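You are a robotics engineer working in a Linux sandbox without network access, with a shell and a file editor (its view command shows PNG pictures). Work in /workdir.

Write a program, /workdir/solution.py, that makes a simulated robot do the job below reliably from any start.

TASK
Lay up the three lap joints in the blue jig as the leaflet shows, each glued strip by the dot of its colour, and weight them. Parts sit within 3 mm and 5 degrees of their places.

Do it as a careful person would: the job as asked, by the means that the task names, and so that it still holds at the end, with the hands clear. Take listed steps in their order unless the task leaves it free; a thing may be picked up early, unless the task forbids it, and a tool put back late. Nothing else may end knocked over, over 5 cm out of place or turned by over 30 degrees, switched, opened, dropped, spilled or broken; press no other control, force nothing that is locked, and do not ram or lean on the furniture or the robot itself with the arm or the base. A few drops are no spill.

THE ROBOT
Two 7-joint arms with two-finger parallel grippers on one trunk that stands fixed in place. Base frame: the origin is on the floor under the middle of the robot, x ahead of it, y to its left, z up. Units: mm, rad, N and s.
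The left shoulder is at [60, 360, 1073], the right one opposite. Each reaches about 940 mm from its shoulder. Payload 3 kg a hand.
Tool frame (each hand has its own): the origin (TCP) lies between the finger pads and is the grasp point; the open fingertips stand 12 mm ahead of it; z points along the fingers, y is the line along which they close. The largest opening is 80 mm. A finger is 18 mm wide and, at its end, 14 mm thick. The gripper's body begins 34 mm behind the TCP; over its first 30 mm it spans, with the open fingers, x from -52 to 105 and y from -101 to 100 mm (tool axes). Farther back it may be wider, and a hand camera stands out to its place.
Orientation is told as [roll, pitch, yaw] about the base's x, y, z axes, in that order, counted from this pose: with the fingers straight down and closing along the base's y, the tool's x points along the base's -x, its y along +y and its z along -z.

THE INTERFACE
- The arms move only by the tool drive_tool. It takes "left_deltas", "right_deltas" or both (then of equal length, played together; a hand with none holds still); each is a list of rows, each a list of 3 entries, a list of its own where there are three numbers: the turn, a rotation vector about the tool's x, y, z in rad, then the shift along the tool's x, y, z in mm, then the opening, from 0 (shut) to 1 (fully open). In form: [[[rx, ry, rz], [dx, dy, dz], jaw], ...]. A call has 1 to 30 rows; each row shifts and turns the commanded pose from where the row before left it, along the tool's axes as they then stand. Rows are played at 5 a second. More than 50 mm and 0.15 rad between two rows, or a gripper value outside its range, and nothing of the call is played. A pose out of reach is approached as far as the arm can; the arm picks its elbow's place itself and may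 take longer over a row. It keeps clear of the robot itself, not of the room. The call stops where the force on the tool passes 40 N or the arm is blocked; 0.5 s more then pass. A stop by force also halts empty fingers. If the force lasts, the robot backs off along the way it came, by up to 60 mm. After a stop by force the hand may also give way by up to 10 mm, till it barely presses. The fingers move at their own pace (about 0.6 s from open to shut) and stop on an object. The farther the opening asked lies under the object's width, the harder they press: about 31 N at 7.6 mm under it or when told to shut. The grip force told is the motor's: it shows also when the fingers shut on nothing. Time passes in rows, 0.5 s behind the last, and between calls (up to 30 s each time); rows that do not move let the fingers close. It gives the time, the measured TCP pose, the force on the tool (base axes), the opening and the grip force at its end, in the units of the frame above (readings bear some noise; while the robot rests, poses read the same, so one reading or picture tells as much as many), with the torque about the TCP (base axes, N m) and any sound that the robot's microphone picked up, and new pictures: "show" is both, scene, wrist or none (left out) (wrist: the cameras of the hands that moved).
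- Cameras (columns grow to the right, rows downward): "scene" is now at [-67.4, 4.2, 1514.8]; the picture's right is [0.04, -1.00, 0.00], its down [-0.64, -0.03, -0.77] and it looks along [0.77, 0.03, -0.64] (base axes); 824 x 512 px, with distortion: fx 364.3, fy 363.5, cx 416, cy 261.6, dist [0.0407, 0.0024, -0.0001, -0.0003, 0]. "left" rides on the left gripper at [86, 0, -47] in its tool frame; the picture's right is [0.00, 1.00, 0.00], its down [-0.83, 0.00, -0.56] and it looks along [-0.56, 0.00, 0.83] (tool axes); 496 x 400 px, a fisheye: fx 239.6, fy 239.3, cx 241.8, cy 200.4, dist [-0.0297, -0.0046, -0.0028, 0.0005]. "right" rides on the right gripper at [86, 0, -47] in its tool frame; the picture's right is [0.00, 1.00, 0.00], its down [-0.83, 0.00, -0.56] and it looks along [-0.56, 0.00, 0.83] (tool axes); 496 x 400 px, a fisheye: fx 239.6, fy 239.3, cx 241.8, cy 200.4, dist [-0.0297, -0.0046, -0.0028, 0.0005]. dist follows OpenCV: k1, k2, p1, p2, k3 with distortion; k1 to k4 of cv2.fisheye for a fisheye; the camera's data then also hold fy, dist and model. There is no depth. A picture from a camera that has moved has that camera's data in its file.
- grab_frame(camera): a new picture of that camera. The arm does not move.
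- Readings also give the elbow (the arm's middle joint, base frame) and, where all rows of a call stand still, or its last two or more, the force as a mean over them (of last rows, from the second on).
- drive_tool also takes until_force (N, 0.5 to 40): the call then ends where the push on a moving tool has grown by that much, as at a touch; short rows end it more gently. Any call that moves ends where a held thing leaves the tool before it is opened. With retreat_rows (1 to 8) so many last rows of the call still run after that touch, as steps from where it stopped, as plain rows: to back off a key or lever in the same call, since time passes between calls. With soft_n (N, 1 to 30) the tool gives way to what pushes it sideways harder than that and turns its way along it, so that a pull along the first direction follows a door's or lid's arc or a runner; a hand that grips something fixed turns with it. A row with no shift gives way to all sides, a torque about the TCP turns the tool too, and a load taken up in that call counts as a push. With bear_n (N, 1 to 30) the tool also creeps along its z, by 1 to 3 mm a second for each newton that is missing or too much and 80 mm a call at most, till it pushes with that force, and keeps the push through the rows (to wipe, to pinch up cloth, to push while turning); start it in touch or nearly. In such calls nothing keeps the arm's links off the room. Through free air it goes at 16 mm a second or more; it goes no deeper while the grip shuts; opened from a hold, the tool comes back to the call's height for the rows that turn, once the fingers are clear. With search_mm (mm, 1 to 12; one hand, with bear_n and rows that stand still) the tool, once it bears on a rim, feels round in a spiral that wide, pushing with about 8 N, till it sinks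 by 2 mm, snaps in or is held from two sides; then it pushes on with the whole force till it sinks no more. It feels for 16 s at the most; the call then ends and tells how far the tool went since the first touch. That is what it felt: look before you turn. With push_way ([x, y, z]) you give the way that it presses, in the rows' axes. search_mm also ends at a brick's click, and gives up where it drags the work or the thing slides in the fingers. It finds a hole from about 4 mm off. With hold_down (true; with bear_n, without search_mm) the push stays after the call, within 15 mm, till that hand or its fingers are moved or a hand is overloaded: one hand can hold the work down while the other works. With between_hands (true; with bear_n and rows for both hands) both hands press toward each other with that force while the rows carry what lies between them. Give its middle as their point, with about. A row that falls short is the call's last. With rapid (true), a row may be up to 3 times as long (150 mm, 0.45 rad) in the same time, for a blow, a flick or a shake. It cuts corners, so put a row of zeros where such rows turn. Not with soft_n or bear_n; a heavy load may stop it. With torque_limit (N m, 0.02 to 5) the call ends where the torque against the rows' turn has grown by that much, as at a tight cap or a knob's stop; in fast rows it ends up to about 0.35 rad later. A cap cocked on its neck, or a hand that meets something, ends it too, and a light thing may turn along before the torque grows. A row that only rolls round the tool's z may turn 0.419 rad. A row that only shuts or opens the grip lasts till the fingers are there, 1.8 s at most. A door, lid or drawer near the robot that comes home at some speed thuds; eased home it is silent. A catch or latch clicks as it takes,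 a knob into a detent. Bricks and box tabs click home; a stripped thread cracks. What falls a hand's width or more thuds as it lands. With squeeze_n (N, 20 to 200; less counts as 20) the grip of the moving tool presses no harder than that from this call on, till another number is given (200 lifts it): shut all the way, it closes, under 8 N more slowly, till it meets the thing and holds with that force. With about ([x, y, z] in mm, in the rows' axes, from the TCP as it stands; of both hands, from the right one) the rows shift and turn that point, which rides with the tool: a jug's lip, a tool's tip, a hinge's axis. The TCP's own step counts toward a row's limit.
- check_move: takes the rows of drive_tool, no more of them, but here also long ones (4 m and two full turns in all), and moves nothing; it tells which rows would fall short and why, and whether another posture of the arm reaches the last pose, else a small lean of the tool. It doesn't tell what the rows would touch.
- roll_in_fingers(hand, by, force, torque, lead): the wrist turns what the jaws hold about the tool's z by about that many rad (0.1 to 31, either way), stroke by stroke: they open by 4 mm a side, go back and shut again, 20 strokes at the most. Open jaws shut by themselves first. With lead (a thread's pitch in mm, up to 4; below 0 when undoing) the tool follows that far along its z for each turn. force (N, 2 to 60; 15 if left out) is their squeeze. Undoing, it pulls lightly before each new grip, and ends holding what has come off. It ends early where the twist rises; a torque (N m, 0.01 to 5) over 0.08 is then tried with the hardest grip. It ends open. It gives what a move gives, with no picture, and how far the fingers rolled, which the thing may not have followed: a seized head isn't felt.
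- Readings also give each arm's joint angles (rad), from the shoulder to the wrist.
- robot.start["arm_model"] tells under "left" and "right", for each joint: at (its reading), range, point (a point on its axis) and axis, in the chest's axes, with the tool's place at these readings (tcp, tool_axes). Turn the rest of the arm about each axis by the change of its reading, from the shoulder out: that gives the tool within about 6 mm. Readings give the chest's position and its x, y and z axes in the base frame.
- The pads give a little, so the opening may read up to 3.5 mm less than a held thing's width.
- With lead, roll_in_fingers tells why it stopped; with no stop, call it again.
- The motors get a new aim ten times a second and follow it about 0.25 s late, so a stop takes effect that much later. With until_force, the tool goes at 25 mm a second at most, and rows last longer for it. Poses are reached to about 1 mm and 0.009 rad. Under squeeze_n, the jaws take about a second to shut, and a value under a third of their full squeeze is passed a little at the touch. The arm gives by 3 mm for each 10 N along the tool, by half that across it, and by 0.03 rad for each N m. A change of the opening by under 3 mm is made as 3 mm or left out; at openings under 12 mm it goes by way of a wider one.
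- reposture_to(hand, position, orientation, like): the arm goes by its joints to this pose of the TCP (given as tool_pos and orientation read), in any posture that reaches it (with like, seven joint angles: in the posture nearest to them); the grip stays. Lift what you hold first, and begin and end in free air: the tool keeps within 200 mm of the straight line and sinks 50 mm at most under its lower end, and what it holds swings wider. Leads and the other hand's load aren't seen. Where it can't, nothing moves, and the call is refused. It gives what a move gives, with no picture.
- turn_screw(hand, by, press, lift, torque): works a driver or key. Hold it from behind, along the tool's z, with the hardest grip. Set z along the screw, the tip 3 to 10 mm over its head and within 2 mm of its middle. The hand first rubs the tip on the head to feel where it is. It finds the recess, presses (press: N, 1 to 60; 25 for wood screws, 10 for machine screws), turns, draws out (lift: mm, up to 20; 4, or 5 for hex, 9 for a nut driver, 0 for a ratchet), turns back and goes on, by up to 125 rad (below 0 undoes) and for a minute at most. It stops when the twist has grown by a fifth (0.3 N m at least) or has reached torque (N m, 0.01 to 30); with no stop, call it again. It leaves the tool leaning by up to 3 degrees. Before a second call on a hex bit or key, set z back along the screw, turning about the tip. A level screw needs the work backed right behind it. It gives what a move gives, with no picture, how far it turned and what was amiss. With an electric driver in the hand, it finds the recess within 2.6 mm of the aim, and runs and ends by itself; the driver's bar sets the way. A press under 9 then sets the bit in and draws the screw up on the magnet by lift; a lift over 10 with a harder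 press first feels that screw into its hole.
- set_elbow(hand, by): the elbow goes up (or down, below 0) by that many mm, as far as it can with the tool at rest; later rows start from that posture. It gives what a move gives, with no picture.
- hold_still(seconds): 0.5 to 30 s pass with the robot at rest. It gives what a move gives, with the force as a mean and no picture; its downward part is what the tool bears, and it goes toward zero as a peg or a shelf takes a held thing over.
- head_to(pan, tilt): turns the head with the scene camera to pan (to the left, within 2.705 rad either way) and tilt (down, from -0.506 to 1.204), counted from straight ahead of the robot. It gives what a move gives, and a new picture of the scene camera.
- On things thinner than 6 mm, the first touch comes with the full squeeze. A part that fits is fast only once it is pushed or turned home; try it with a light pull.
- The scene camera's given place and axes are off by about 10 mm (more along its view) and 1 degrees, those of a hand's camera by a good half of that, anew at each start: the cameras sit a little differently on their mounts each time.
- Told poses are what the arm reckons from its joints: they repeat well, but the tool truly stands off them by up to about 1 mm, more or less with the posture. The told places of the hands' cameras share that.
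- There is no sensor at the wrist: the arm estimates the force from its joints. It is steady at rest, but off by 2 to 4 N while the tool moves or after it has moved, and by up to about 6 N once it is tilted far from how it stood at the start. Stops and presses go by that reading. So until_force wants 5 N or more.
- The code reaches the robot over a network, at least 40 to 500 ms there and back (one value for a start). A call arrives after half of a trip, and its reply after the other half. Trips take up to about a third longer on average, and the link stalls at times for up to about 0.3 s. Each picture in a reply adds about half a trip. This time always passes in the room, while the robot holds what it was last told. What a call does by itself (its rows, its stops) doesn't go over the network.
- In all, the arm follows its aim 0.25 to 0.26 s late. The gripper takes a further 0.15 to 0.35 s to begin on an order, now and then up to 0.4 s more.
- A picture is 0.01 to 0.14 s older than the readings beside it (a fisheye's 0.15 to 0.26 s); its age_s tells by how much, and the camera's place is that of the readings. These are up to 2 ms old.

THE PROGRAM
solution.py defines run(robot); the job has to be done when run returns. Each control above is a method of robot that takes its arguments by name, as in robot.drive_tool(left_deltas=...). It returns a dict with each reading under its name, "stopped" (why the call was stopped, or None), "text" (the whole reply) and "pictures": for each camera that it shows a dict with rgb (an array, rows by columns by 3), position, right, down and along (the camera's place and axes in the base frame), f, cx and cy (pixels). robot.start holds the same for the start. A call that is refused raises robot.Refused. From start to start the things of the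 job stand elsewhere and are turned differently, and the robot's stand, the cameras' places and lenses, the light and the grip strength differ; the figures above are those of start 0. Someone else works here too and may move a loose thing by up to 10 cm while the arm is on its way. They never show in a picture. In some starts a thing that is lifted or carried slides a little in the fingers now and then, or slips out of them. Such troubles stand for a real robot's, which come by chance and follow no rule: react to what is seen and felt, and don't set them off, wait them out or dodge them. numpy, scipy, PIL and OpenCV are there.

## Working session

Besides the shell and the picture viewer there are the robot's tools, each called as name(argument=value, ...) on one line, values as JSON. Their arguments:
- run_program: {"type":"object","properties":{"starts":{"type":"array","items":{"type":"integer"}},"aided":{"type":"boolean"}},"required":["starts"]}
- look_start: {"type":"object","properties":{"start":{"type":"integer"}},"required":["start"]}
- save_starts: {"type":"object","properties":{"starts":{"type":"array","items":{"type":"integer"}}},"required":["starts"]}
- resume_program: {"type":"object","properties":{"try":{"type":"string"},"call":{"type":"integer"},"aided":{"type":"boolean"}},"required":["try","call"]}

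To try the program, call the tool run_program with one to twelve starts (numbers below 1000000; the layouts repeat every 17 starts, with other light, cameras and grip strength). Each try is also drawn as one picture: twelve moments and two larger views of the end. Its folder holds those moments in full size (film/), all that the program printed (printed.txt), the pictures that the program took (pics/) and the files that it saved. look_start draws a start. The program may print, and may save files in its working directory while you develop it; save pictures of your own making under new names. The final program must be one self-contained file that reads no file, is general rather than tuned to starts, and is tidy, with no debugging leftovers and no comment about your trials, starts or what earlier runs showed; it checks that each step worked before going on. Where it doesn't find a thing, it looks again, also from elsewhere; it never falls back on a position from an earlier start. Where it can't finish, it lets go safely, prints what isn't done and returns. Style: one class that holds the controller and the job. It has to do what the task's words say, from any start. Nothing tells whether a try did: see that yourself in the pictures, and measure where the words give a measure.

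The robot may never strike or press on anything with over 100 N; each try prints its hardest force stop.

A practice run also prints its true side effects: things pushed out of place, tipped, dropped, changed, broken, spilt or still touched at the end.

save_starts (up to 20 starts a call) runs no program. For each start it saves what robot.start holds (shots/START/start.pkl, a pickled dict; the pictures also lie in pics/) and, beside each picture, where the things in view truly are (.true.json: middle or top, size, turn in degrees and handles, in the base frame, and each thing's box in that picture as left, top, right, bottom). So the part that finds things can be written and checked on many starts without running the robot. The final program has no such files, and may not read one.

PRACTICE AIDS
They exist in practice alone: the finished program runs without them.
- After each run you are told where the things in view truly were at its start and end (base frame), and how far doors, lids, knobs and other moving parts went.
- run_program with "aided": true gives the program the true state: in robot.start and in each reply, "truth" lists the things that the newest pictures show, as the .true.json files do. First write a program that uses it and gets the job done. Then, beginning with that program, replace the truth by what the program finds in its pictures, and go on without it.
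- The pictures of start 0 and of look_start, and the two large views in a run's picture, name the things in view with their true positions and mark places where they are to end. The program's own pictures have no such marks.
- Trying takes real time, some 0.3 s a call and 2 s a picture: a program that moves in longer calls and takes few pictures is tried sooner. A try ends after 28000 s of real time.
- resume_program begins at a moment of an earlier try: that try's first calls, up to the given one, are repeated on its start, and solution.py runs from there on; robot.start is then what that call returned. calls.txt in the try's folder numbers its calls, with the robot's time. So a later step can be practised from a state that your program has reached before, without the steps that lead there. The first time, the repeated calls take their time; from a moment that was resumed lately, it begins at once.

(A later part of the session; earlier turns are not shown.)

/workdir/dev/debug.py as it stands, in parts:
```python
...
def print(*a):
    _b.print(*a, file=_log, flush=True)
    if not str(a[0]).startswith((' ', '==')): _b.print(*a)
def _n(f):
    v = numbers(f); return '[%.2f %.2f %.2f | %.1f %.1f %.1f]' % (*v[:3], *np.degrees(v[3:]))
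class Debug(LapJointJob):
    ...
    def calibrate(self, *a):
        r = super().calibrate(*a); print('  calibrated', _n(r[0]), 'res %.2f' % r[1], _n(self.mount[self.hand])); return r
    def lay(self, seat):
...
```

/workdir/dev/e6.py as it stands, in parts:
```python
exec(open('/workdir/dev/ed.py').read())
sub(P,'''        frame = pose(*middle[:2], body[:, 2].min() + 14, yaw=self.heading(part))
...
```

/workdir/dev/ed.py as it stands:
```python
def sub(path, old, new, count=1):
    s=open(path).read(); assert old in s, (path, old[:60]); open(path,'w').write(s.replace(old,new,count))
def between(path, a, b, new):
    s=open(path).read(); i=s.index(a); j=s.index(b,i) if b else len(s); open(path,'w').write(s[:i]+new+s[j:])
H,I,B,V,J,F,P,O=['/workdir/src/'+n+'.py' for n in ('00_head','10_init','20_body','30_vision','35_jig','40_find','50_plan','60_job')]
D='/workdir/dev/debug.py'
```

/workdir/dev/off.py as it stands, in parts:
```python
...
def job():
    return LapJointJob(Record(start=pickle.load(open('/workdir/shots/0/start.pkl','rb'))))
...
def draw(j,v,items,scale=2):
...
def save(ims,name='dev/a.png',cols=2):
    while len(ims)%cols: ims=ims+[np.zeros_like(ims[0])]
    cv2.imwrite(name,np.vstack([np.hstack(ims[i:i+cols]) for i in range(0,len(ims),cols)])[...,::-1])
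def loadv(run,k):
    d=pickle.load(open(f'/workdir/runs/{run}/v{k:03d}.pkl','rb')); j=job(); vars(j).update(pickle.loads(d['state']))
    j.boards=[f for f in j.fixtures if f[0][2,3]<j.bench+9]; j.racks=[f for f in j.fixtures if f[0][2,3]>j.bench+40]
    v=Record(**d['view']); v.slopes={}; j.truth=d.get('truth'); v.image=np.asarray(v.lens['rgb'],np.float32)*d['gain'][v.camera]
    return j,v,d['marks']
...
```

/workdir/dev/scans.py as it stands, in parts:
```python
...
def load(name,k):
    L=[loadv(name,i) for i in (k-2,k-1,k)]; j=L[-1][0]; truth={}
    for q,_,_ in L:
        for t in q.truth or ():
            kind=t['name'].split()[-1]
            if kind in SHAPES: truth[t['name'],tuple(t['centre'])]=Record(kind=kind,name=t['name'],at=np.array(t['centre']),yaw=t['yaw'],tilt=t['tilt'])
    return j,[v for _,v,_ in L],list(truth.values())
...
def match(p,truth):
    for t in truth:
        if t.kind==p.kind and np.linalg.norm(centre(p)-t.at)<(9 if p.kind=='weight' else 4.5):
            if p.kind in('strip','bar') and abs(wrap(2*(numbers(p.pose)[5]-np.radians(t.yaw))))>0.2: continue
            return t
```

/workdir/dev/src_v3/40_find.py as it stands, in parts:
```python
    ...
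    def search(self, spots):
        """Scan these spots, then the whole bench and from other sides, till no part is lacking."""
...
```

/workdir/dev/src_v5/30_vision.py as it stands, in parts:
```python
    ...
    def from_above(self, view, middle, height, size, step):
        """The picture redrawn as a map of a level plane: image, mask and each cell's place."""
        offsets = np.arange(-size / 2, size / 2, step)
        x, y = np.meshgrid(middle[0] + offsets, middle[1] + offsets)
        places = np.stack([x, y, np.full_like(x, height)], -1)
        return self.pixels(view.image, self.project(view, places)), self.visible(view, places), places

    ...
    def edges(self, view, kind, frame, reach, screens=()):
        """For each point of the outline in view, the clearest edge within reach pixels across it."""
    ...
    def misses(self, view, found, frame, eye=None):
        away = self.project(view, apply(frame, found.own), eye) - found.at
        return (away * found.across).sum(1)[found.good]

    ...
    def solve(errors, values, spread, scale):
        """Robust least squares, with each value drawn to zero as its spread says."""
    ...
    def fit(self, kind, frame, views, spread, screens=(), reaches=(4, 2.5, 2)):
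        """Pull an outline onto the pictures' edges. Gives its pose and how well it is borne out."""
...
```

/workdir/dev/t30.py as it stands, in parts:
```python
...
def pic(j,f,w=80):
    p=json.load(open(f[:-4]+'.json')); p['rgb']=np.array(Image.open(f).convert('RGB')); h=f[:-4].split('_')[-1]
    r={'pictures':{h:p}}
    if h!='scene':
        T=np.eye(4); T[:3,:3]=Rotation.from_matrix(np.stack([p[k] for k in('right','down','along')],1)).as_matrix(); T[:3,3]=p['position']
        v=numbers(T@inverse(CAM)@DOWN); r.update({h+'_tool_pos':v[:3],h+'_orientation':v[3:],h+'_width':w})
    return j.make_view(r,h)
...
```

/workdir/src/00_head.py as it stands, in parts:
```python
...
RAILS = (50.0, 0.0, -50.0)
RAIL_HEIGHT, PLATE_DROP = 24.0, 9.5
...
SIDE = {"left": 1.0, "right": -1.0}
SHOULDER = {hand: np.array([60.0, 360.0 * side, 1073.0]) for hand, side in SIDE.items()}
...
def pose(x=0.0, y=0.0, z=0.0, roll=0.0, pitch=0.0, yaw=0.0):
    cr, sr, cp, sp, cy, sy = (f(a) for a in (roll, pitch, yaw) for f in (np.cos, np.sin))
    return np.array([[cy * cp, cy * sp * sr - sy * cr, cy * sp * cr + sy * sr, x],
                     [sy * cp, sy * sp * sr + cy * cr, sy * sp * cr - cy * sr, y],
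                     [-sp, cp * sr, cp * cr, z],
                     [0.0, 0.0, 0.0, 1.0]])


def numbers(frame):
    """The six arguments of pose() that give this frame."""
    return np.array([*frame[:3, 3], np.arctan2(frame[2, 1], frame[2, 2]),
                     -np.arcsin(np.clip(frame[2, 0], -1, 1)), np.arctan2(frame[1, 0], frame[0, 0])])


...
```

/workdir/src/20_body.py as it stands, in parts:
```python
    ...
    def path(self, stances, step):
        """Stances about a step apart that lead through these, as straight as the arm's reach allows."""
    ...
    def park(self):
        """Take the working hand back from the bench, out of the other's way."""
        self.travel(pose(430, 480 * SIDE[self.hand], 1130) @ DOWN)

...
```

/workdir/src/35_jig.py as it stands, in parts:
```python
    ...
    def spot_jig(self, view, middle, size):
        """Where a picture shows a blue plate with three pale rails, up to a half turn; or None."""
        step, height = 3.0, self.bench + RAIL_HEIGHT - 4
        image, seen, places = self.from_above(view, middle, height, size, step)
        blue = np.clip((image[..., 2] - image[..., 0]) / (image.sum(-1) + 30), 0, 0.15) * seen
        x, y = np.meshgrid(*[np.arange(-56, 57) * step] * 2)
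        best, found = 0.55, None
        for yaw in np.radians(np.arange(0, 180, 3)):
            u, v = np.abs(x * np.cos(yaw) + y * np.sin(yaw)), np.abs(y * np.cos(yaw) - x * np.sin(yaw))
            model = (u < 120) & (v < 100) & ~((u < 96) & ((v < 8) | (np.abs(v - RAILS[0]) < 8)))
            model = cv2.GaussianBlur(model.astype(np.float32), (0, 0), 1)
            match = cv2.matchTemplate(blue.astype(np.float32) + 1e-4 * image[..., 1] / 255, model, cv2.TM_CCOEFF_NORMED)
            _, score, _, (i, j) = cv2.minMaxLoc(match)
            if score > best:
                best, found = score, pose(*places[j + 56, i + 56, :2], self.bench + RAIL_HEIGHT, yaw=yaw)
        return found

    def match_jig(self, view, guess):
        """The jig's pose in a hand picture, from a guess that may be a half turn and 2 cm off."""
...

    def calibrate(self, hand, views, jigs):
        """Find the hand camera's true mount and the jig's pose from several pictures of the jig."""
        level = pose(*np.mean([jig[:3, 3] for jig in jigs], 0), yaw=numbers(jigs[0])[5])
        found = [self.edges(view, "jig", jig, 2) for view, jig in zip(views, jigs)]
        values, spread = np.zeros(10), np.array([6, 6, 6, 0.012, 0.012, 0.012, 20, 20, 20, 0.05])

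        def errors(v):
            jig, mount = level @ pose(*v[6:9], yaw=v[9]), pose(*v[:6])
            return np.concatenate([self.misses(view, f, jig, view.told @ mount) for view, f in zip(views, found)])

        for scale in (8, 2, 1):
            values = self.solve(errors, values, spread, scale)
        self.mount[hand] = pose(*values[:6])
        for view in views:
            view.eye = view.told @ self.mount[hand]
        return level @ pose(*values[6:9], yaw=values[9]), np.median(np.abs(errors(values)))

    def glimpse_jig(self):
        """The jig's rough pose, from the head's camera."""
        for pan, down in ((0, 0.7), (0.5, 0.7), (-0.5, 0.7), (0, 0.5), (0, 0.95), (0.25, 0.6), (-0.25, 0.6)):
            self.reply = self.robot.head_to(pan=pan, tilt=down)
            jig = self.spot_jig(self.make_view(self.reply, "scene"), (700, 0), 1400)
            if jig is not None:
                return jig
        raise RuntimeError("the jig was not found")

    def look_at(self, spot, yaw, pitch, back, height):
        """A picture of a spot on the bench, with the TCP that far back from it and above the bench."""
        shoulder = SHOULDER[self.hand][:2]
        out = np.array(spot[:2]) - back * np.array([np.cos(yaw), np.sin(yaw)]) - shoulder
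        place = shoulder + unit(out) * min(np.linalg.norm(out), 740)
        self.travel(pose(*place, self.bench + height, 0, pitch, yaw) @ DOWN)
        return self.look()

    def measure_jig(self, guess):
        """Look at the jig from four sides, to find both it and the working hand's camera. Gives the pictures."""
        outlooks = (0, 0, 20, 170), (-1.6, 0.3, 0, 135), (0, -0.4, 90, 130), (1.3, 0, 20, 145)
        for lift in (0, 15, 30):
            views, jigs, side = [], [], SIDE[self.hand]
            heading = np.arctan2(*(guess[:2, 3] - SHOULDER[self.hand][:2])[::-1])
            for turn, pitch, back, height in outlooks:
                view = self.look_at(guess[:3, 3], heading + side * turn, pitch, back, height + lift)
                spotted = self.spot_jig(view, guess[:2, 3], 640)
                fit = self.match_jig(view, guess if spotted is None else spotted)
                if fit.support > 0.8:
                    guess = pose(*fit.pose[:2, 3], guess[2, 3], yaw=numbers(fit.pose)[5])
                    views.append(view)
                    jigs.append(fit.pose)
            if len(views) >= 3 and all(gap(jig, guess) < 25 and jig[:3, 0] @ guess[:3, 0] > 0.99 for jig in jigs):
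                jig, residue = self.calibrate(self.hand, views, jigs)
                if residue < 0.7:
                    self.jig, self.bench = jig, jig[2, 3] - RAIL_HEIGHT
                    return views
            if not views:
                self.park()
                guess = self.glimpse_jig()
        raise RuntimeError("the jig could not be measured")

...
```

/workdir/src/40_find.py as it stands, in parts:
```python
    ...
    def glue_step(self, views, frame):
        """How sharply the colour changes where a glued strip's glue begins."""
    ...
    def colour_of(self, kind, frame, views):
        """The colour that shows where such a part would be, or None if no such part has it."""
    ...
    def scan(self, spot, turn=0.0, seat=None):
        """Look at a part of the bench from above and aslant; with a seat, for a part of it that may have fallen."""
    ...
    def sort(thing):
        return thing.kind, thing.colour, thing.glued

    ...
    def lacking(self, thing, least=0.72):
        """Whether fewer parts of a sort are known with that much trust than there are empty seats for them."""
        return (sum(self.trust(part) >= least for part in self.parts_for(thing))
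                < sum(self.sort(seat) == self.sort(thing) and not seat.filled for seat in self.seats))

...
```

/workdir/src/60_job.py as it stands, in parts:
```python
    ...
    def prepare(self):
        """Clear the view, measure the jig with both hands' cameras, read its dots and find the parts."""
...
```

```bash
cd /workdir; python - <<'E'
import glob,re,numpy as np
S=[];M=[]
for f in sorted(glob.glob('runs/01[4-9]*/log.txt')+glob.glob('runs/02*/log.txt')):
    n=0;sup=[]
    for l in open(f):
        if ' match ' in l: sup.append(float(l.split()[-1]))
        if 'calibrated' in l:
            res=float(l.split('res ')[1].split()[0]); m=[float(x) for x in l.split('[')[2].replace('|','').replace(']','').split()]
            M.append(m)
            if len(sup)!=4 or min(sup)<0.84 or res>0.24: print(f.split('/')[1],sup,res,m)
            S+=sup; sup=[]
M=np.array(M); print(len(M),M.std(0).round(2),np.abs(M).max(0)); print(np.percentile(S,[1,5,10,25,50]))
E
```

```text
014_start12 [0.91, 0.93, 0.9, 0.95] 0.25 [0.97, 2.78, 2.31, 0.0, -0.5, 0.4]
017_start63 [0.96, 0.93, 0.91, 0.96, 0.96, 0.94, 0.9, 0.96] 0.15 [-0.49, -0.62, -4.41, -0.2, -0.2, 0.2]
018_start10 [0.95, 0.96, 0.95, 0.92] 0.28 [-5.56, -0.02, -4.49, 0.1, -0.7, -0.1]
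019_start102 [0.91, 0.94, 0.87, 0.97, 0.96, 0.96, 0.89, 0.97] 0.12 [-0.65, 0.44, -3.88, 0.6, 0.5, -0.0]
019_start104 [0.92, 0.93, 0.9, 0.91, 0.91, 0.96, 0.91, 0.9] 0.17 [0.98, 4.88, 9.29, -0.2, -0.3, 0.2]
019_start104 [0.91, 0.96, 0.92, 0.91] 0.25 [-5.32, 3.21, 1.81, 0.2, 0.1, -0.1]
019_start109 [0.84, 0.93, 0.81, 0.78] 0.54 [-0.61, -6.13, 7.21, -0.3, -0.1, 0.3]
020_start3 [0.96, 0.92, 0.9, 0.97, 0.96, 0.9, 0.9, 0.97] 0.16 [0.6, -1.28, -1.57, 0.1, 0.4, -0.4]
020_start4 [0.9, 0.89, 0.92, 0.97] 0.28 [2.41, -4.08, 8.14, -0.6, 0.2, 0.0]
025_start12 [0.49, 0.24, 0.48, 0.33, 0.91, 0.93, 0.91, 0.96] 0.22 [1.11, 2.65, 2.29, -0.0, -0.6, 0.4]
025_start13 [0.93, 0.94, 0.88, 0.98, 0.96, 0.94, 0.89, 0.97] 0.14 [1.76, -2.96, -1.08, -0.0, 0.3, 0.9]
026_start15 [0.98, 0.96, 0.94, 0.9] 0.32 [-3.12, 4.97, -4.08, 0.1, 0.5, 0.1]
90 [3.18 3.57 5.44 0.35 0.37 0.34] [ 7.28  8.82 13.44  1.1   0.9   1.2 ]
[0.7307 0.89   0.9    0.92   0.95  ]
```

```bash
cd /workdir; grep -E "match|calibrated" runs/019_start109/log.txt runs/025_start12/log.txt | cut -c1-150; cd dev; python - <<'E'
from off import *
ims=[]
for run,ks in (('019_start109',range(1,13)),('025_start12',range(1,17))):
    for k in ks:
        try: j,v,m=loadv(run,k)
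        except Exception as e: continue
        m=[x for x in m if x[0]=='jig']
        if m:
            s=j.fit('jig',m[0][1],[v],(1e-5,)*6).support
            if s<0.85 and len(ims)<6: ims.append(draw(j,v,m,1)); print(run,k,s)
save(ims,'/workdir/dev/a.png',3)
E
```

```text
runs/019_start109/log.txt:    v1 match [703.82 -3.43 851.98 | -0.3 0.2 -89.5] 0.95
runs/019_start109/log.txt:    v2 match [713.40 -6.28 854.03 | -0.6 -0.3 -89.6] 0.91
runs/019_start109/log.txt:    v3 match [704.74 -3.04 849.46 | -0.2 0.0 -89.4] 0.90
runs/019_start109/log.txt:    v4 match [705.05 4.56 852.17 | 0.2 0.3 -89.5] 0.97
runs/019_start109/log.txt:  calibrated [709.88 -0.38 853.42 | 0.0 -0.0 -90.0] res 0.12 [2.20 5.93 2.63 | -0.1 -0.6 0.2]
runs/019_start109/log.txt:    v7 match [710.19 0.76 862.14 | -0.8 0.1 -89.9] 0.84
runs/019_start109/log.txt:    v8 match [709.03 -2.84 861.98 | 0.4 0.1 -89.9] 0.93
runs/019_start109/log.txt:    v9 match [707.12 2.47 861.62 | -0.4 -0.0 -90.0] 0.81
runs/019_start109/log.txt:    v10 match [708.99 0.29 862.29 | -0.7 -0.1 -89.9] 0.78
runs/019_start109/log.txt:  calibrated [709.66 -0.10 853.34 | 0.0 -0.0 -90.2] res 0.54 [-0.61 -6.13 7.21 | -0.3 -0.1 0.3]
runs/025_start12/log.txt:    v1 match [762.36 -310.05 863.58 | 0.0 -0.4 -91.4] 0.49
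runs/025_start12/log.txt:    v2 match [776.15 -316.19 851.71 | -0.4 0.8 78.8] 0.24
runs/025_start12/log.txt:    v3 match [758.09 -311.96 853.02 | 0.8 0.2 -91.4] 0.48
runs/025_start12/log.txt:    v4 match [795.18 -298.34 859.33 | -0.6 0.1 -94.8] 0.33
runs/025_start12/log.txt:    v5 match [755.99 -0.47 854.18 | -0.1 0.2 -89.4] 0.91
runs/025_start12/log.txt:    v6 match [760.60 -2.84 854.91 | -0.3 -0.1 -89.5] 0.93
runs/025_start12/log.txt:    v7 match [756.60 -0.73 852.88 | 0.1 -0.0 -89.4] 0.91
runs/025_start12/log.txt:    v8 match [758.36 3.47 854.18 | 0.2 0.1 -89.5] 0.96
runs/025_start12/log.txt:  calibrated [760.18 -0.03 853.77 | 0.0 -0.0 -90.1] res 0.22 [1.11 2.65 2.29 | -0.0 -0.6 0.4]
runs/025_start12/log.txt:    v11 match [760.50 -1.10 857.73 | 0.2 -0.6 -89.9] 0.98
runs/025_start12/log.txt:    v12 match [758.93 -2.17 857.24 | -0.6 -0.2 -89.6] 0.98
runs/025_start12/log.txt:    v13 match [759.19 -0.37 857.73 | 0.2 -0.6 -90.0] 0.94
runs/025_start12/log.txt:    v14 match [760.36 0.04 857.95 | 0.7 0.0 -89.8] 0.95
runs/025_start12/log.txt:  calibrated [759.69 -0.56 853.85 | 0.0 -0.0 -89.9] res 0.13 [-1.15 -1.50 2.68 | 0.4 0.3 0.3]
019_start109 4 0.26587301587301587
019_start109 7 0.8433956916099772
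019_start109 9 0.8115079365079365
019_start109 10 0.7839002267573696
025_start12 1 0.4882369614512471
025_start12 2 0.23812358276643997
```

View /workdir/dev/a.png

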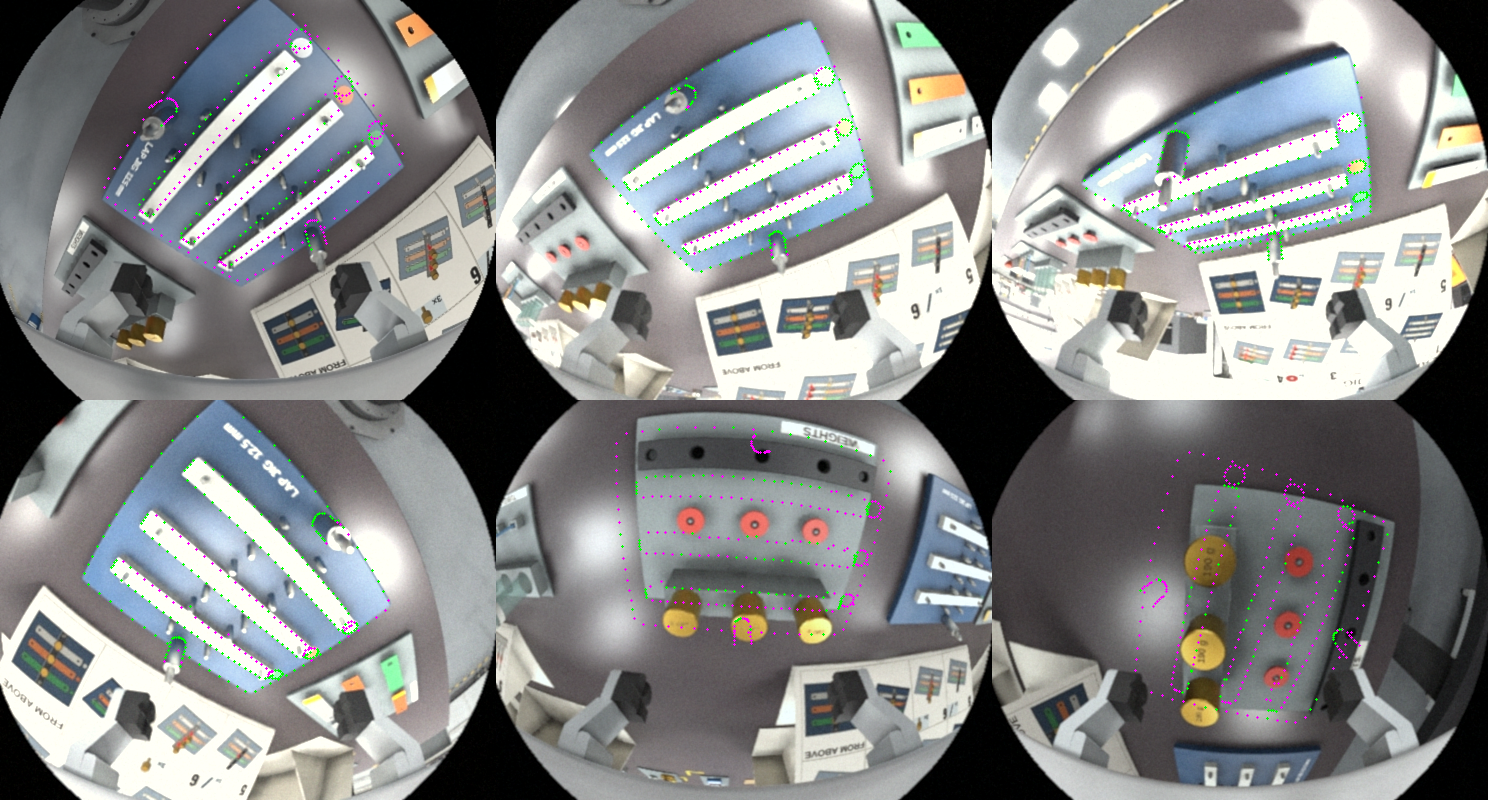

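```bash
cd /workdir/dev; cat > t31.py <<'E'
from t30 import *
from multiprocessing import Pool
cv2.setNumThreads(1)
def scores(j,view,middle=(700,0),size=1400):
    step, height = 3.0, j.bench + RAIL_HEIGHT - 4
    image, seen, places = j.from_above(view, middle, height, size, step)
    blue = np.clip((image[..., 2] - image[..., 0]) / (image.sum(-1) + 30), 0, 0.15) * seen
    x, y = np.meshgrid(*[np.arange(-56, 57) * step] * 2); B=None
    for yaw in np.radians(np.arange(0, 180, 3)):
        u, v = np.abs(x * np.cos(yaw) + y * np.sin(yaw)), np.abs(y * np.cos(yaw) - x * np.sin(yaw))
        model = (u < 120) & (v < 100) & ~((u < 96) & ((v < 8) | (np.abs(v - RAILS[0]) < 8)))
        model = cv2.GaussianBlur(model.astype(np.float32), (0, 0), 1)
        m = cv2.matchTemplate(blue.astype(np.float32) + 1e-4 * image[..., 1] / 255, model, cv2.TM_CCOEFF_NORMED)
        B=m if B is None else np.maximum(B,m)
    tops=sorted(map(tuple,np.argwhere(B==maximum_filter(B,61))),key=lambda c:-B[c])[:2]
    return [(round(float(B[c]),2),places[c[0]+56,c[1]+56,:2].round().tolist(),round(float(blue[c[0]+31:c[0]+82,c[1]+31:c[1]+82].mean()),3)) for c in tops]
def work(f):
    j=job(); return f,scores(j,pic(j,f)),j.gain['scene'].round(2)
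if __name__=='__main__':
    fs={}
    for f in sorted(glob.glob('/workdir/runs/*/pics/00[1-9]_scene.png')): fs[f.split('/')[3].split('_')[1]]=f
    fs=list(fs.values())+sorted(glob.glob('/workdir/runs/025_start12/pics/0[1-9]*_scene.png'))
    R=Pool(8).map(work,fs); R.sort(key=lambda r:r[1][0][0]-r[1][1][0])
    print(len(R))
    for f,s,g in R[:14]+R[-2:]: print(f[14:],s,g)
    print(np.percentile([r[1][0][0] for r in R],[0,5,25,50]))
E
python t31.py
```

```text
62
025_start12/pics/003_scene.png [(0.63, [795.0, -319.0], 0.009), (0.63, [825.0, -7.0], 0.042)] [0.96 1.   1.04]
025_start12/pics/018_scene.png [(0.62, [825.0, -7.0], 0.042), (0.62, [795.0, -319.0], 0.009)] [0.96 1.   1.04]
027_start117/pics/003_scene.png [(0.72, [744.0, -118.0], 0.047), (0.68, [753.0, -412.0], 0.012)] [1.03 1.   0.97]
026_start15/pics/003_scene.png [(0.75, [732.0, -106.0], 0.053), (0.7, [732.0, -403.0], 0.011)] [1. 1. 1.]
019_start103/pics/003_scene.png [(0.69, [747.0, -34.0], 0.052), (0.63, [771.0, -328.0], 0.012)] [0.98 1.   1.02]
022_start111/pics/003_scene.png [(0.71, [732.0, -97.0], 0.049), (0.65, [735.0, -394.0], 0.011)] [0.98 0.99 1.02]
012_start20/pics/003_scene.png [(0.7, [735.0, -154.0], 0.042), (0.63, [747.0, -469.0], 0.008)] [0.94 1.02 1.05]
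027_start114/pics/004_scene.png [(0.74, [789.0, -1.0], 0.052), (0.67, [768.0, -307.0], 0.01)] [0.98 1.01 1.01]
017_start63/pics/004_scene.png [(0.71, [783.0, 2.0], 0.048), (0.61, [765.0, -307.0], 0.014)] [1.04 1.01 0.95]
013_start42/pics/004_scene.png [(0.73, [720.0, -43.0], 0.053), (0.62, [702.0, -340.0], 0.015)] [1.05 1.   0.94]
013_start49/pics/004_scene.png [(0.77, [711.0, -94.0], 0.053), (0.66, [720.0, -388.0], 0.012)] [0.96 1.01 1.03]
019_start109/pics/003_scene.png [(0.76, [711.0, -16.0], 0.051), (0.65, [672.0, -313.0], 0.012)] [0.99 1.   1.  ]
019_start100/pics/004_scene.png [(0.77, [723.0, -79.0], 0.054), (0.65, [726.0, -373.0], 0.011)] [1.02 1.   0.98]
019_start102/pics/003_scene.png [(0.77, [702.0, 47.0], 0.044), (0.65, [705.0, -250.0], 0.011)] [0.99 1.01 1.  ]
019_start107/pics/003_scene.png [(0.78, [747.0, 50.0], 0.053), (0.42, [1032.0, 38.0], 0.02)] [0.97 1.   1.03]
026_start2/pics/003_scene.png [(0.89, [657.0, -169.0], 0.068), (0.51, [666.0, -448.0], 0.012)] [1.04 0.99 0.98]
[0.62 0.7  0.74 0.77]
```

```bash
cd /workdir; python - <<'E'
exec(open('/workdir/dev/ed.py').read())
sub(J,'''        x, y = np.meshgrid(*[np.arange(-56, 57) * step] * 2)
        best, found = 0.55, None
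''','''        blue = (blue + 1e-4 * image[..., 1] / 255).astype(np.float32)
        # A grey board has much the same shape, so a match counts only as far as the place is blue.
        enough = np.minimum(cv2.blur(blue, (51, 51))[56:-56, 56:-56] / 0.028, 1)
        x, y = np.meshgrid(*[np.arange(-56, 57) * step] * 2)
        best, found = 0.5, None
''')
between(J,'''            match = cv2.matchTemplate(''','''            if score > best:''','''            _, score, _, (i, j) = cv2.minMaxLoc(enough * cv2.matchTemplate(blue, model, cv2.TM_CCOEFF_NORMED))
''')
between(J,'''    def calibrate(self''','''    def glimpse_jig''','''    def calibrate(self, views, jigs):
        """From several pictures of the jig: its pose, the camera's true mount, and the worst picture's miss."""
        level = pose(*np.mean([jig[:3, 3] for jig in jigs], 0), yaw=numbers(jigs[0])[5])
        found = [self.edges(view, "jig", jig, 2) for view, jig in zip(views, jigs)]
        values, spread = np.zeros(10), np.array([6, 6, 6, 0.012, 0.012, 0.012, 20, 20, 20, 0.05])

        def errors(v):
            jig, mount = level @ pose(*v[6:9], yaw=v[9]), pose(*v[:6])
            return [self.misses(view, f, jig, view.told @ mount) for view, f in zip(views, found)]

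        for scale in (8, 2, 1):
            values = self.solve(lambda v: np.concatenate(errors(v)), values, spread, scale)
        worst = max(np.median(np.abs(misses)) for misses in errors(values))
        return level @ pose(*values[6:9], yaw=values[9]), pose(*values[:6]), worst

''')
between(J,'''        for lift in (0, 15, 30):''','''        raise RuntimeError("the jig could not be measured")''','''        for lift, swing in ((0, 0), (15, 0), (30, 0.2), (10, -0.2), (45, 0)):
            views, jigs = [], []
            heading = np.arctan2(*(guess[:2, 3] - SHOULDER[self.hand][:2])[::-1]) + swing
            for turn, pitch, back, height in outlooks:
                view = self.look_at(guess[:3, 3], heading + SIDE[self.hand] * turn, pitch, back, height + lift)
                spotted = self.spot_jig(view, guess[:2, 3], 640)
                fit = self.match_jig(view, guess if spotted is None else spotted)
                if fit.support > 0.66:
                    guess = pose(*fit.pose[:2, 3], guess[2, 3], yaw=numbers(fit.pose)[5])
                    views.append(view)
                    jigs.append(fit.pose)
            if len(views) >= 3:
                jig, mount, worst = self.calibrate(views, jigs)
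                if worst < 1.0:
                    self.jig, self.bench, self.mount[self.hand] = jig, jig[2, 3] - RAIL_HEIGHT, mount
                    for view in views:
                        view.eye = view.told @ mount
                    return views
            elif not views:
                self.park()
                guess = self.glimpse_jig()
''')
sub(D,'''print('  calibrated', _n(r[0]), 'res %.2f' % r[1], _n(self.mount[self.hand]))''','''print('  calibrated', _n(r[0]), 'res %.2f' % r[2], _n(r[1]))''')
E
cd dev; cat > t32.py <<'E'
from t30 import *
from multiprocessing import Pool
import os
cv2.setNumThreads(1)
def work(run):
    j=job(); out=[]; d=run+'/pics/'
    guess=j.spot_jig(pic(j,sorted(glob.glob(d+'00[1-9]_scene.png'))[0]),(700,0),1400)
    if guess is None: return run,'NO GLIMPSE'
    g0=guess[:2,3].round()
    for h in ('right','left'):
        fs=sorted(glob.glob(d+f'0*_{h}.png'))[1:]
        for k in range(3):
            views,jigs,sup=[],[],[]
            for f in fs[4*k:4*k+4]:
                v=pic(j,f); sp=j.spot_jig(v,guess[:2,3],640); fit=j.match_jig(v,guess if sp is None else sp); sup.append(round(fit.support,2)*(1 if sp is not None else -1))
                if fit.support>0.66: views.append(v); jigs.append(fit.pose); guess=pose(*fit.pose[:2,3],guess[2,3],yaw=numbers(fit.pose)[5])
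            res=9
            if len(views)>=3: jig,m,res=j.calibrate(views,jigs)
            out.append((h[0],[float(s) for s in sup],round(float(res),2)))
            if res<1: out[-1]+=(round(float(np.linalg.norm(jig[:2,3]-g0))),); break
    return run,out
if __name__=='__main__':
    runs={}
    for r in sorted(glob.glob('/workdir/runs/0[12]*')):
        if int(os.path.basename(r)[:3])>=14 and glob.glob(r+'/pics/00[1-9]_scene.png'): runs[r.split('_')[1]]=r
    R=Pool(8).map(work,list(runs.values())); print(len(R))
    for run,o in R:
        if isinstance(o,str) or len(o)>2 or any(min(x[1],default=0)<0.86 or x[2]>0.4 or x[-1]>50 for x in o): print(run[14:],o)
E
time python t32.py
```

```text
46
025_start12 [('r', [0.97, 1.0, 0.94, -0.0], 0.32, 65), ('l', [0.98, 0.98, 0.94, 0.95], 0.15, 66)]
025_start13 [('r', [0.93, 0.94, 0.88, 0.98], 54.19), ('r', [0.96, 0.94, 0.89, 0.97], 0.17, 55), ('l', [0.97, 0.96, 0.94, 0.94], 0.23, 55)]
017_start63 [('r', [0.96, 0.92, 0.91, 0.96], 56.6), ('r', [0.96, 0.94, 0.9, 0.96], 0.2, 97), ('l', [0.96, 0.96, 0.92, 0.94], 0.2, 95)]
018_start10 [('r', [0.93, 0.94, 0.91, 0.98], 0.2, 28), ('l', [0.95, 0.96, 0.95, 0.92], 0.42, 29)]
019_start102 [('r', [0.91, 0.94, 0.87, 0.97], 48.71), ('r', [0.96, 0.96, 0.89, 0.97], 0.15, 56), ('l', [0.94, 0.97, 0.93, 0.93], 0.27, 57)]
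019_start104 [('r', [0.92, 0.93, 0.89, 0.91], 50.16), ('r', [0.91, 0.96, 0.91, 0.9], 0.21, 90), ('l', [0.91, 0.95, 0.92, 0.9], 0.32, 89)]
019_start109 [('r', [0.95, 0.91, 0.9, 0.97], 0.14, 16), ('l', [0.84, 0.93, 0.81, 0.78], 0.71, 16)]
027_start114 [('r', [0.94, 0.93, 0.89, 0.98], 0.17, 29), ('l', [0.98, 0.97, 0.95, 0.95], 0.6, 30)]
027_start115 [('r', [0.94, 0.83, 0.9, 0.97], 0.18, 27), ('l', [], 9.0), ('l', [], 9.0), ('l', [], 9.0)]
027_start123 [('r', [0.95, 0.95, 0.89, 0.98], 0.16, 24), ('l', [0.98, 0.96, 0.96, 0.97], 0.49, 23)]
real	1m51.010s
user	3m29.283s
sys	0m8.923s
```

```bash
cd /workdir; python - <<'E'
import glob,re,collections,numpy as np
G=collections.defaultdict(list)
for f in sorted(glob.glob('runs/01[79]*/log.txt')+glob.glob('runs/02[2-6]*/log.txt')):
    L=open(f).read().split('\n'); run=f.split('/')[1]; state=None
    for i,l in enumerate(L):
        if l.startswith('  TAKE '): state='refind' if 'aside' not in l and 'FAILED' not in l else 'stray'
        if l.startswith('  taken'): state='load'
        m=re.search(r'v(\d+) fit (close jig|bare weight|\w+) .* sup ([\d.]+)',l)
        if m:
            k=m[2]; s=float(m[3])
            if k=='close jig': G['see_jig'].append((s,run,m[1]))
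            elif L[i+1].startswith('      lies'): G['inspect '+k].append((s,run,m[1]))
            elif state=='refind': G['refind '+k].append((s,run,m[1]))
        if l.startswith('      lies'): G['lies'].append((-float(l.split()[1]),run,str(i)))
for k,v in sorted(G.items()):
    v.sort(); print(k,len(v),np.percentile([x[0] for x in v],[1,5,50]).round(2),[(a,b[:3]+b[9:],c) for a,b,c in v[:6]])
E
```

```text
inspect bar 22 [0.72 0.74 0.8 ] [(0.72, '01756', '76'), (0.74, '01763', '81'), (0.76, '01764', '80'), (0.76, '019103', '77'), (0.76, '0223', '78'), (0.77, '019101', '78')]
inspect disc 80 [0.88 0.89 0.93] [(0.86, '02616', '66'), (0.88, '02511', '65'), (0.89, '01763', '42'), (0.89, '01764', '40'), (0.89, '019100', '42'), (0.89, '019104', '55')]
inspect strip 159 [0.73 0.76 0.96] [(0.67, '01756', '55'), (0.72, '01753', '71'), (0.73, '019108', '66'), (0.74, '01755', '56'), (0.74, '019108', '73'), (0.75, '019101', '59')]
inspect weight 64 [0.76 0.78 0.86] [(0.75, '0223', '93'), (0.77, '019108', '109'), (0.78, '019104', '95'), (0.78, '019106', '97'), (0.78, '0223', '100'), (0.79, '01755', '92')]
lies 325 [-2.08 -1.78 -0.9 ] [(-3.0, '02512', '703'), (-2.4, '019101', '83'), (-2.1, '019101', '117'), (-2.1, '02614', '148'), (-2.0, '01764', '127'), (-2.0, '019105', '318')]
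refind bar 48 [0.77 0.8  0.9 ] [(0.75, '019103', '73'), (0.79, '02615', '182'), (0.8, '02614', '111'), (0.8, '02615', '173'), (0.81, '01753', '79'), (0.81, '01756', '70')]
refind bare weight 2 [0.81 0.81 0.83] [(0.81, '0262', '112'), (0.85, '0262', '113')]
refind disc 181 [0.41 0.95 1.  ] [(0.18, '02615', '79'), (0.3, '02615', '87'), (0.44, '02615', '91'), (0.47, '02615', '71'), (0.48, '02615', '75'), (0.55, '02615', '67')]
refind strip 391 [0.79 0.94 1.  ] [(0.31, '02614', '70'), (0.42, '02511', '82'), (0.58, '02615', '142'), (0.74, '02615', '153'), (0.8, '022111', '24'), (0.8, '022111', '25')]
refind weight 138 [0.8  0.83 0.88] [(0.78, '019106', '83'), (0.8, '019103', '79'), (0.81, '01764', '81'), (0.82, '01756', '77'), (0.82, '019108', '87'), (0.83, '01753', '96')]
see_jig 1242 [0.68 0.77 0.87] [(0.3, '01753', '21'), (0.38, '02615', '171'), (0.47, '022111', '33'), (0.47, '02615', '45'), (0.54, '02615', '168'), (0.55, '02615', '170')]
```

```bash
cd /workdir; python - <<'E'
exec(open('/workdir/dev/ed.py').read())
sub(J,'if worst < 1.0:','if worst < 1.5:')
E
python - <<'E'
import glob,re,os,cv2,numpy as np
runs={}
for r in sorted(glob.glob('/workdir/runs/0[12]*')):
    if int(os.path.basename(r)[:3])>=14 and glob.glob(r+'/pics/00[1-9]_scene.png'): runs[r.split('_')[1]]=r
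rows=[]
for r in runs.values():
    for h in ('left','right'):
        fs=sorted(glob.glob(r+f'/pics/0*_{h}.png'))[1:5]
        if len(fs)<4: continue
        ims=[cv2.imread(f)[60:300,100:400] for f in fs]
        med=np.mean([np.median(i) for i in ims]); sat=np.mean([(i.min(-1)>250).mean() for i in ims])
        g=ims[0].astype(np.float32).mean(-1); noise=np.median(np.abs(g-cv2.blur(g,(3,3))))
        sup=[]
        if os.path.exists(r+'/log.txt'):
            hand=None
            for l in open(r+'/log.txt'):
                m=re.match(r'   t[\d.]+ ([lr]) ',l)
                if m: hand=m[1]
                if 'fit close jig' in l and hand==h[0]: sup.append(float(l.split('sup ')[1].split()[0]))
        rows.append((round(med),round(sat,3),round(float(noise),1),r[14:],h,np.percentile(sup,[0,10,50]).round(2).tolist() if sup else None))
rows.sort()
print(np.percentile([r[0] for r in rows],[0,5,25,50,75,95,100]))
for r in rows[:4]+rows[-9:]: print(r)
print('by support')
for r in sorted([r for r in rows if r[5]],key=lambda r:r[5][2])[:6]: print(r)
E
```

```text
[ 68.   91.5 101.  107.  117.  128.  178. ]
(68, np.float64(0.0), 0.8, '027_start122', 'left', None)
(89, np.float64(0.0), 1.0, '026_start14', 'left', [0.74, 0.79, 0.91])
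(90, np.float64(0.0), 0.9, '022_start111', 'left', [0.47, 0.75, 0.87])
(90, np.float64(0.015), 1.5, '026_start16', 'right', [0.74, 0.83, 0.88])
(124, np.float64(0.0), 0.9, '016_start6', 'right', [0.7, 0.76, 0.87])
(127, np.float64(0.025), 0.6, '018_start9', 'right', [0.63, 0.74, 0.83])
(127, np.float64(0.099), 0.9, '019_start101', 'left', [0.78, 0.84, 0.88])
(128, np.float64(0.072), 1.0, '020_start4', 'right', [0.74, 0.77, 0.84])
(128, np.float64(0.101), 0.6, '019_start107', 'left', [0.77, 0.8, 0.87])
(131, np.float64(0.11), 0.6, '026_start15', 'left', [0.86, 0.87, 0.91])
(132, np.float64(0.076), 1.5, '019_start104', 'left', [0.81, 0.83, 0.88])
(135, np.float64(0.068), 0.5, '018_start10', 'left', [0.45, 0.81, 0.88])
(178, np.float64(0.193), 1.4, '019_start109', 'left', [0.78, 0.81, 0.86])
by support
(111, np.float64(0.018), 0.5, '026_start2', 'right', [0.63, 0.7, 0.83])
(113, np.float64(0.045), 0.6, '026_start15', 'right', [0.38, 0.57, 0.83])
(114, np.float64(0.055), 0.8, '016_start0', 'right', [0.72, 0.79, 0.83])
(127, np.float64(0.025), 0.6, '018_start9', 'right', [0.63, 0.74, 0.83])
(95, np.float64(0.0), 1.0, '025_start7', 'left', [0.7, 0.76, 0.84])
(100, np.float64(0.0), 1.5, '016_start0', 'left', [0.75, 0.79, 0.84])
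```

```bash
cd /workdir/dev; cat > t33.py <<'E'
from t30 import *
import t30,os
from multiprocessing import Pool
cv2.setNumThreads(1)
def expose(rgb,k,seed=0):
    x=(np.asarray(rgb,np.float32)/255)**2.2*k; x=255*np.clip(x,0,1)**(1/2.2)
    if k<1: x=x+np.random.default_rng(seed).normal(size=x.shape)*2
    return np.clip(x,0,255).astype(np.uint8)
class Replay(LapJointJob):
    def make_view(self,r,h):
        r['pictures'][h]['rgb']=expose(r['pictures'][h]['rgb'],self.k); return super().make_view(r,h)
    def park(self): pass
    def glimpse_jig(self):
        g=self.spot_jig(pic(self,sorted(glob.glob(self.d+'00[1-9]_scene.png'))[0]),(700,0),1400)
        if g is None: raise RuntimeError('no glimpse')
        return g
    def look_at(self,*a):
        self.n+=1
        if self.n>12: raise RuntimeError('more looks')
        return pic(self,self.fs[self.hand].pop(0))
def work(a):
    run,k=a; j=Replay(Record(start=pickle.load(open('/workdir/shots/0/start.pkl','rb')))); j.k=k; j.d=run+'/pics/'; j.n=0
    j.fs={h:sorted(glob.glob(j.d+f'0*_{h}.png'))[1:] for h in SIDE}
    try: j.prepare(); msg='ok'
    except RuntimeError as e: msg=str(e)
    lack=[s.name for s in j.seats if j.lacking(s)]
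    return run[14:],k,msg,lack,len(j.loose),round(min([p.support for p in j.loose],default=0),2),len(j.leaflet),[s.colour[0] for s in j.seats[:3]]
if __name__=='__main__':
    runs=[f'/workdir/runs/027_start{n}' for n in (112,113,114,116,117,118,119,120,121,123)]
    for r in Pool(4).imap(work,[(r,float(k)) for k in sys.argv[1:] for r in runs]): print(*r,flush=True)
E
nproc; time python t33.py 3 0.35
```

```text
2
027_start112 3.0 ok [] 13 0.83 51 ['g', 'o', 's']
027_start113 3.0 ok [] 13 0.88 51 ['g', 'o', 's']
027_start114 3.0 more looks ['glued orange strip'] 12 0.9 51 ['g', 'o', 's']
027_start116 3.0 ok [] 13 0.89 51 ['g', 'o', 's']
027_start117 3.0 ok [] 13 0.89 51 ['g', 'o', 's']
027_start118 3.0 ok [] 13 0.88 51 ['g', 'o', 's']
027_start119 3.0 more looks ['glued orange strip'] 12 0.9 51 ['g', 'o', 's']
027_start120 3.0 ok [] 13 0.76 51 ['g', 'o', 's']
027_start121 3.0 ok [] 13 0.82 51 ['g', 'o', 's']
027_start123 3.0 ok [] 13 0.91 51 ['g', 'o', 's']
027_start112 0.35 ok [] 13 0.8 51 ['g', 'o', 's']
027_start113 0.35 ok [] 13 0.83 51 ['g', 'o', 's']
027_start114 0.35 ok [] 13 0.88 51 ['g', 'o', 's']
027_start116 0.35 ok [] 13 0.84 51 ['g', 'o', 's']
027_start117 0.35 ok [] 13 0.83 51 ['g', 'o', 's']
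027_start118 0.35 ok [] 13 0.83 51 ['g', 'o', 's']
027_start119 0.35 ok [] 13 0.88 51 ['g', 'o', 's']
027_start120 0.35 ok [] 13 0.81 51 ['g', 'o', 's']
027_start121 0.35 ok [] 13 0.85 51 ['g', 'o', 's']
027_start123 0.35 ok [] 13 0.88 51 ['g', 'o', 's']
real	3m39.108s
user	7m4.853s
sys	0m8.223s
```

```bash
cd /workdir/dev; cat > t34.py <<'E'
from t33 import *
def w(a):
    run,k=a; j=Replay(Record(start=pickle.load(open('/workdir/shots/0/start.pkl','rb')))); j.k=1; j.d=run+'/pics/'; j.n=0
    j.fs={h:sorted(glob.glob(j.d+f'0*_{h}.png'))[1:] for h in SIDE}; fs=j.fs['left'][4:6]
    j.hand='left'; j.jig=j.glimpse_jig(); j.measure_jig(j.jig); j.scan(j.jig[:2,3]+(0,290)); parts=sorted([p for p in j.loose if p.kind=='strip'],key=lambda p:(p.colour,p.glued))
    out=[];ims=[]
    for j.k in k:
        j.gain={}; pic(j,sorted(glob.glob(j.d+'0*_left.png'))[1]); V=[pic(j,f) for f in fs]
        out.append(' '.join(f"{p.colour[0]}{'G' if p.glued else 'p'}:{(j.colour_of('strip',p.pose,V) or '-')[0]}{j.glue_step(V,p.pose):.0f}" for p in parts))
        if j.k==3: ims=[np.clip(v.image,0,255).astype(np.uint8) for v in V]
    return run[-3:],out,ims
if __name__=='__main__':
    I=[]
    for r,o,ims in Pool(2).imap(w,[(f'/workdir/runs/027_start{n}',(0.35,1,3,4.5)) for n in (114,119,112,120,113,117)]):
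        print(r,*o,sep='\n   '); I+=ims
    save(I[:4],'/workdir/dev/a.png')
E
python t34.py
```

```text
114
   gp:g0 gG:g104 op:o1 oG:o27 sp:s3 sG:s102
   gp:g0 gG:g167 op:o1 oG:o44 sp:s3 sG:s169
   gp:g0 gG:g142 op:o3 oG:s49 sp:s0 sG:s174
   gp:s0 gG:s146 op:o1 oG:s59 sp:s0 sG:s158
119
   gp:g3 gG:g91 op:o1 oG:o25 sp:s1 sG:s102
   gp:g3 gG:g145 op:o0 oG:o39 sp:s2 sG:s165
   gp:g6 gG:g135 op:o1 oG:o10 sp:s0 sG:s200
   gp:g7 gG:g131 op:o2 oG:s13 sp:s0 sG:s190
112
   gp:g2 gG:g76 op:o1 oG:o45 sp:s0 sG:s104
   gp:g4 gG:g125 op:o3 oG:o75 sp:s7 sG:s170
   gp:g7 gG:g87 op:o2 oG:o28 sp:s0 sG:s203
   gp:g1 gG:s101 op:o1 oG:s0 sp:s0 sG:s192
120
   gp:g2 gG:g89 op:o0 oG:o27 sp:s3 sG:s118
   gp:g6 gG:g144 op:o0 oG:o42 sp:s7 sG:s190
   gp:g5 gG:g97 op:o0 oG:o73 sp:s0 sG:s199
   gp:g6 gG:s95 op:o0 oG:o90 sp:s0 sG:s189
113
   gp:g0 gG:g80 op:o3 oG:o32 sp:s2 sG:s125
   gp:g0 gG:g130 op:o4 oG:o53 sp:s3 sG:s205
   gp:g0 gG:g53 op:o4 oG:o88 sp:s0 sG:s199
   gp:g0 gG:s43 op:s5 oG:o108 sp:s0 sG:s189
117
   gp:g0 gG:g97 op:o1 oG:o33 sp:s3 sG:s111
   gp:g0 gG:g155 op:o3 oG:o55 sp:s6 sG:s181
   gp:g0 gG:g155 op:o6 oG:o91 sp:s0 sG:s198
   gp:g0 gG:g162 op:o5 oG:o110 sp:s0 sG:s187
```

View /workdir/dev/a.png

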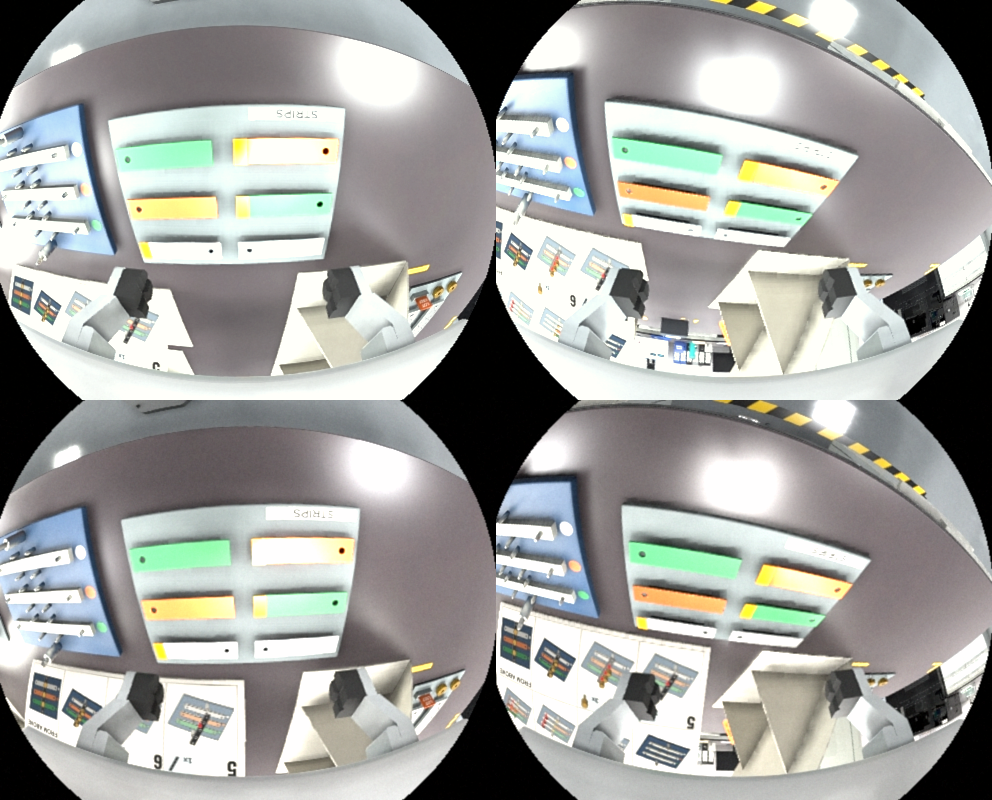

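```bash
cd /workdir/dev; cat > t35.py <<'E'
from t33 import *
import re,collections
def w(run):
    name=os.path.basename(run); ks=[];lay=None;out=[]
    for l in open(run+'/log.txt'):
        if l.startswith('== LAY'): lay=1
        m=re.match(r'  detect \[(.*?)\] v(\d+)',l)
        if m: ks.append((int(m[2]),lay))
    for k,lay in ks:
        try: parts=[p for p in loadv(name,k+1)[0].loose if p.kind=='strip' and p.level and abs(p.pose[2,3]-848)<2]
        except FileNotFoundError: continue
        L=[loadv(name,i) for i in range(k-1-bool(lay),k+1)]; j=L[-1][0]; V=[x[1] for x in L]; base=[v.image.copy() for v in V]
        if not lay:
            for v in V: v.eye=v.told@loadv(name,k+1)[0].mount[v.camera]
        parts=[p for p in parts if j.fit('strip',p.pose,V,(1e-5,)*6).support>0.75]
        for e in (0.35,1,3):
            for v,b in zip(V,base): v.image=expose(b,e).astype(np.float32) if e!=1 else b
            for p in parts: out.append((e,p.colour,bool(p.glued),j.colour_of('strip',p.pose,V),round(float(j.glue_step(V,p.pose))),name,k))
    return out
if __name__=='__main__':
    runs=[r for r in sorted(glob.glob('/workdir/runs/0[12]*')) if int(os.path.basename(r)[:3])>=17 and os.path.exists(r+'/log.txt')]
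    R=sum(Pool(2).map(w,runs),[]); pickle.dump(R,open('/tmp/glue.pkl','wb'))
    for e in (0.35,1,3):
        P=sorted(r[4] for r in R if r[0]==e and not r[2]); G=sorted(r[4] for r in R if r[0]==e and r[2])
        print(e,len(P),'plain',P[-10:],len(G),'glued',G[:14],collections.Counter((r[1],r[3]) for r in R if r[0]==e and r[1]!=r[3]))
E
time python t35.py
```

```text
0.35 496 plain [12, 13, 13, 14, 14, 14, 14, 14, 14, 91] 262 glued [0, 0, 0, 3, 6, 14, 15, 18, 18, 19, 19, 20, 20, 23] Counter()
1 496 plain [20, 20, 20, 20, 21, 21, 23, 23, 24, 144] 262 glued [0, 0, 0, 5, 12, 21, 24, 26, 29, 30, 33, 34, 34, 34] Counter()
3 496 plain [22, 23, 23, 24, 26, 27, 29, 31, 41, 148] 262 glued [0, 0, 0, 0, 0, 0, 0, 0, 0, 7, 13, 14, 22, 29] Counter({('green', 'silver'): 16, ('orange', 'silver'): 13})
real	0m23.715s
user	0m37.995s
sys	0m1.495s
```

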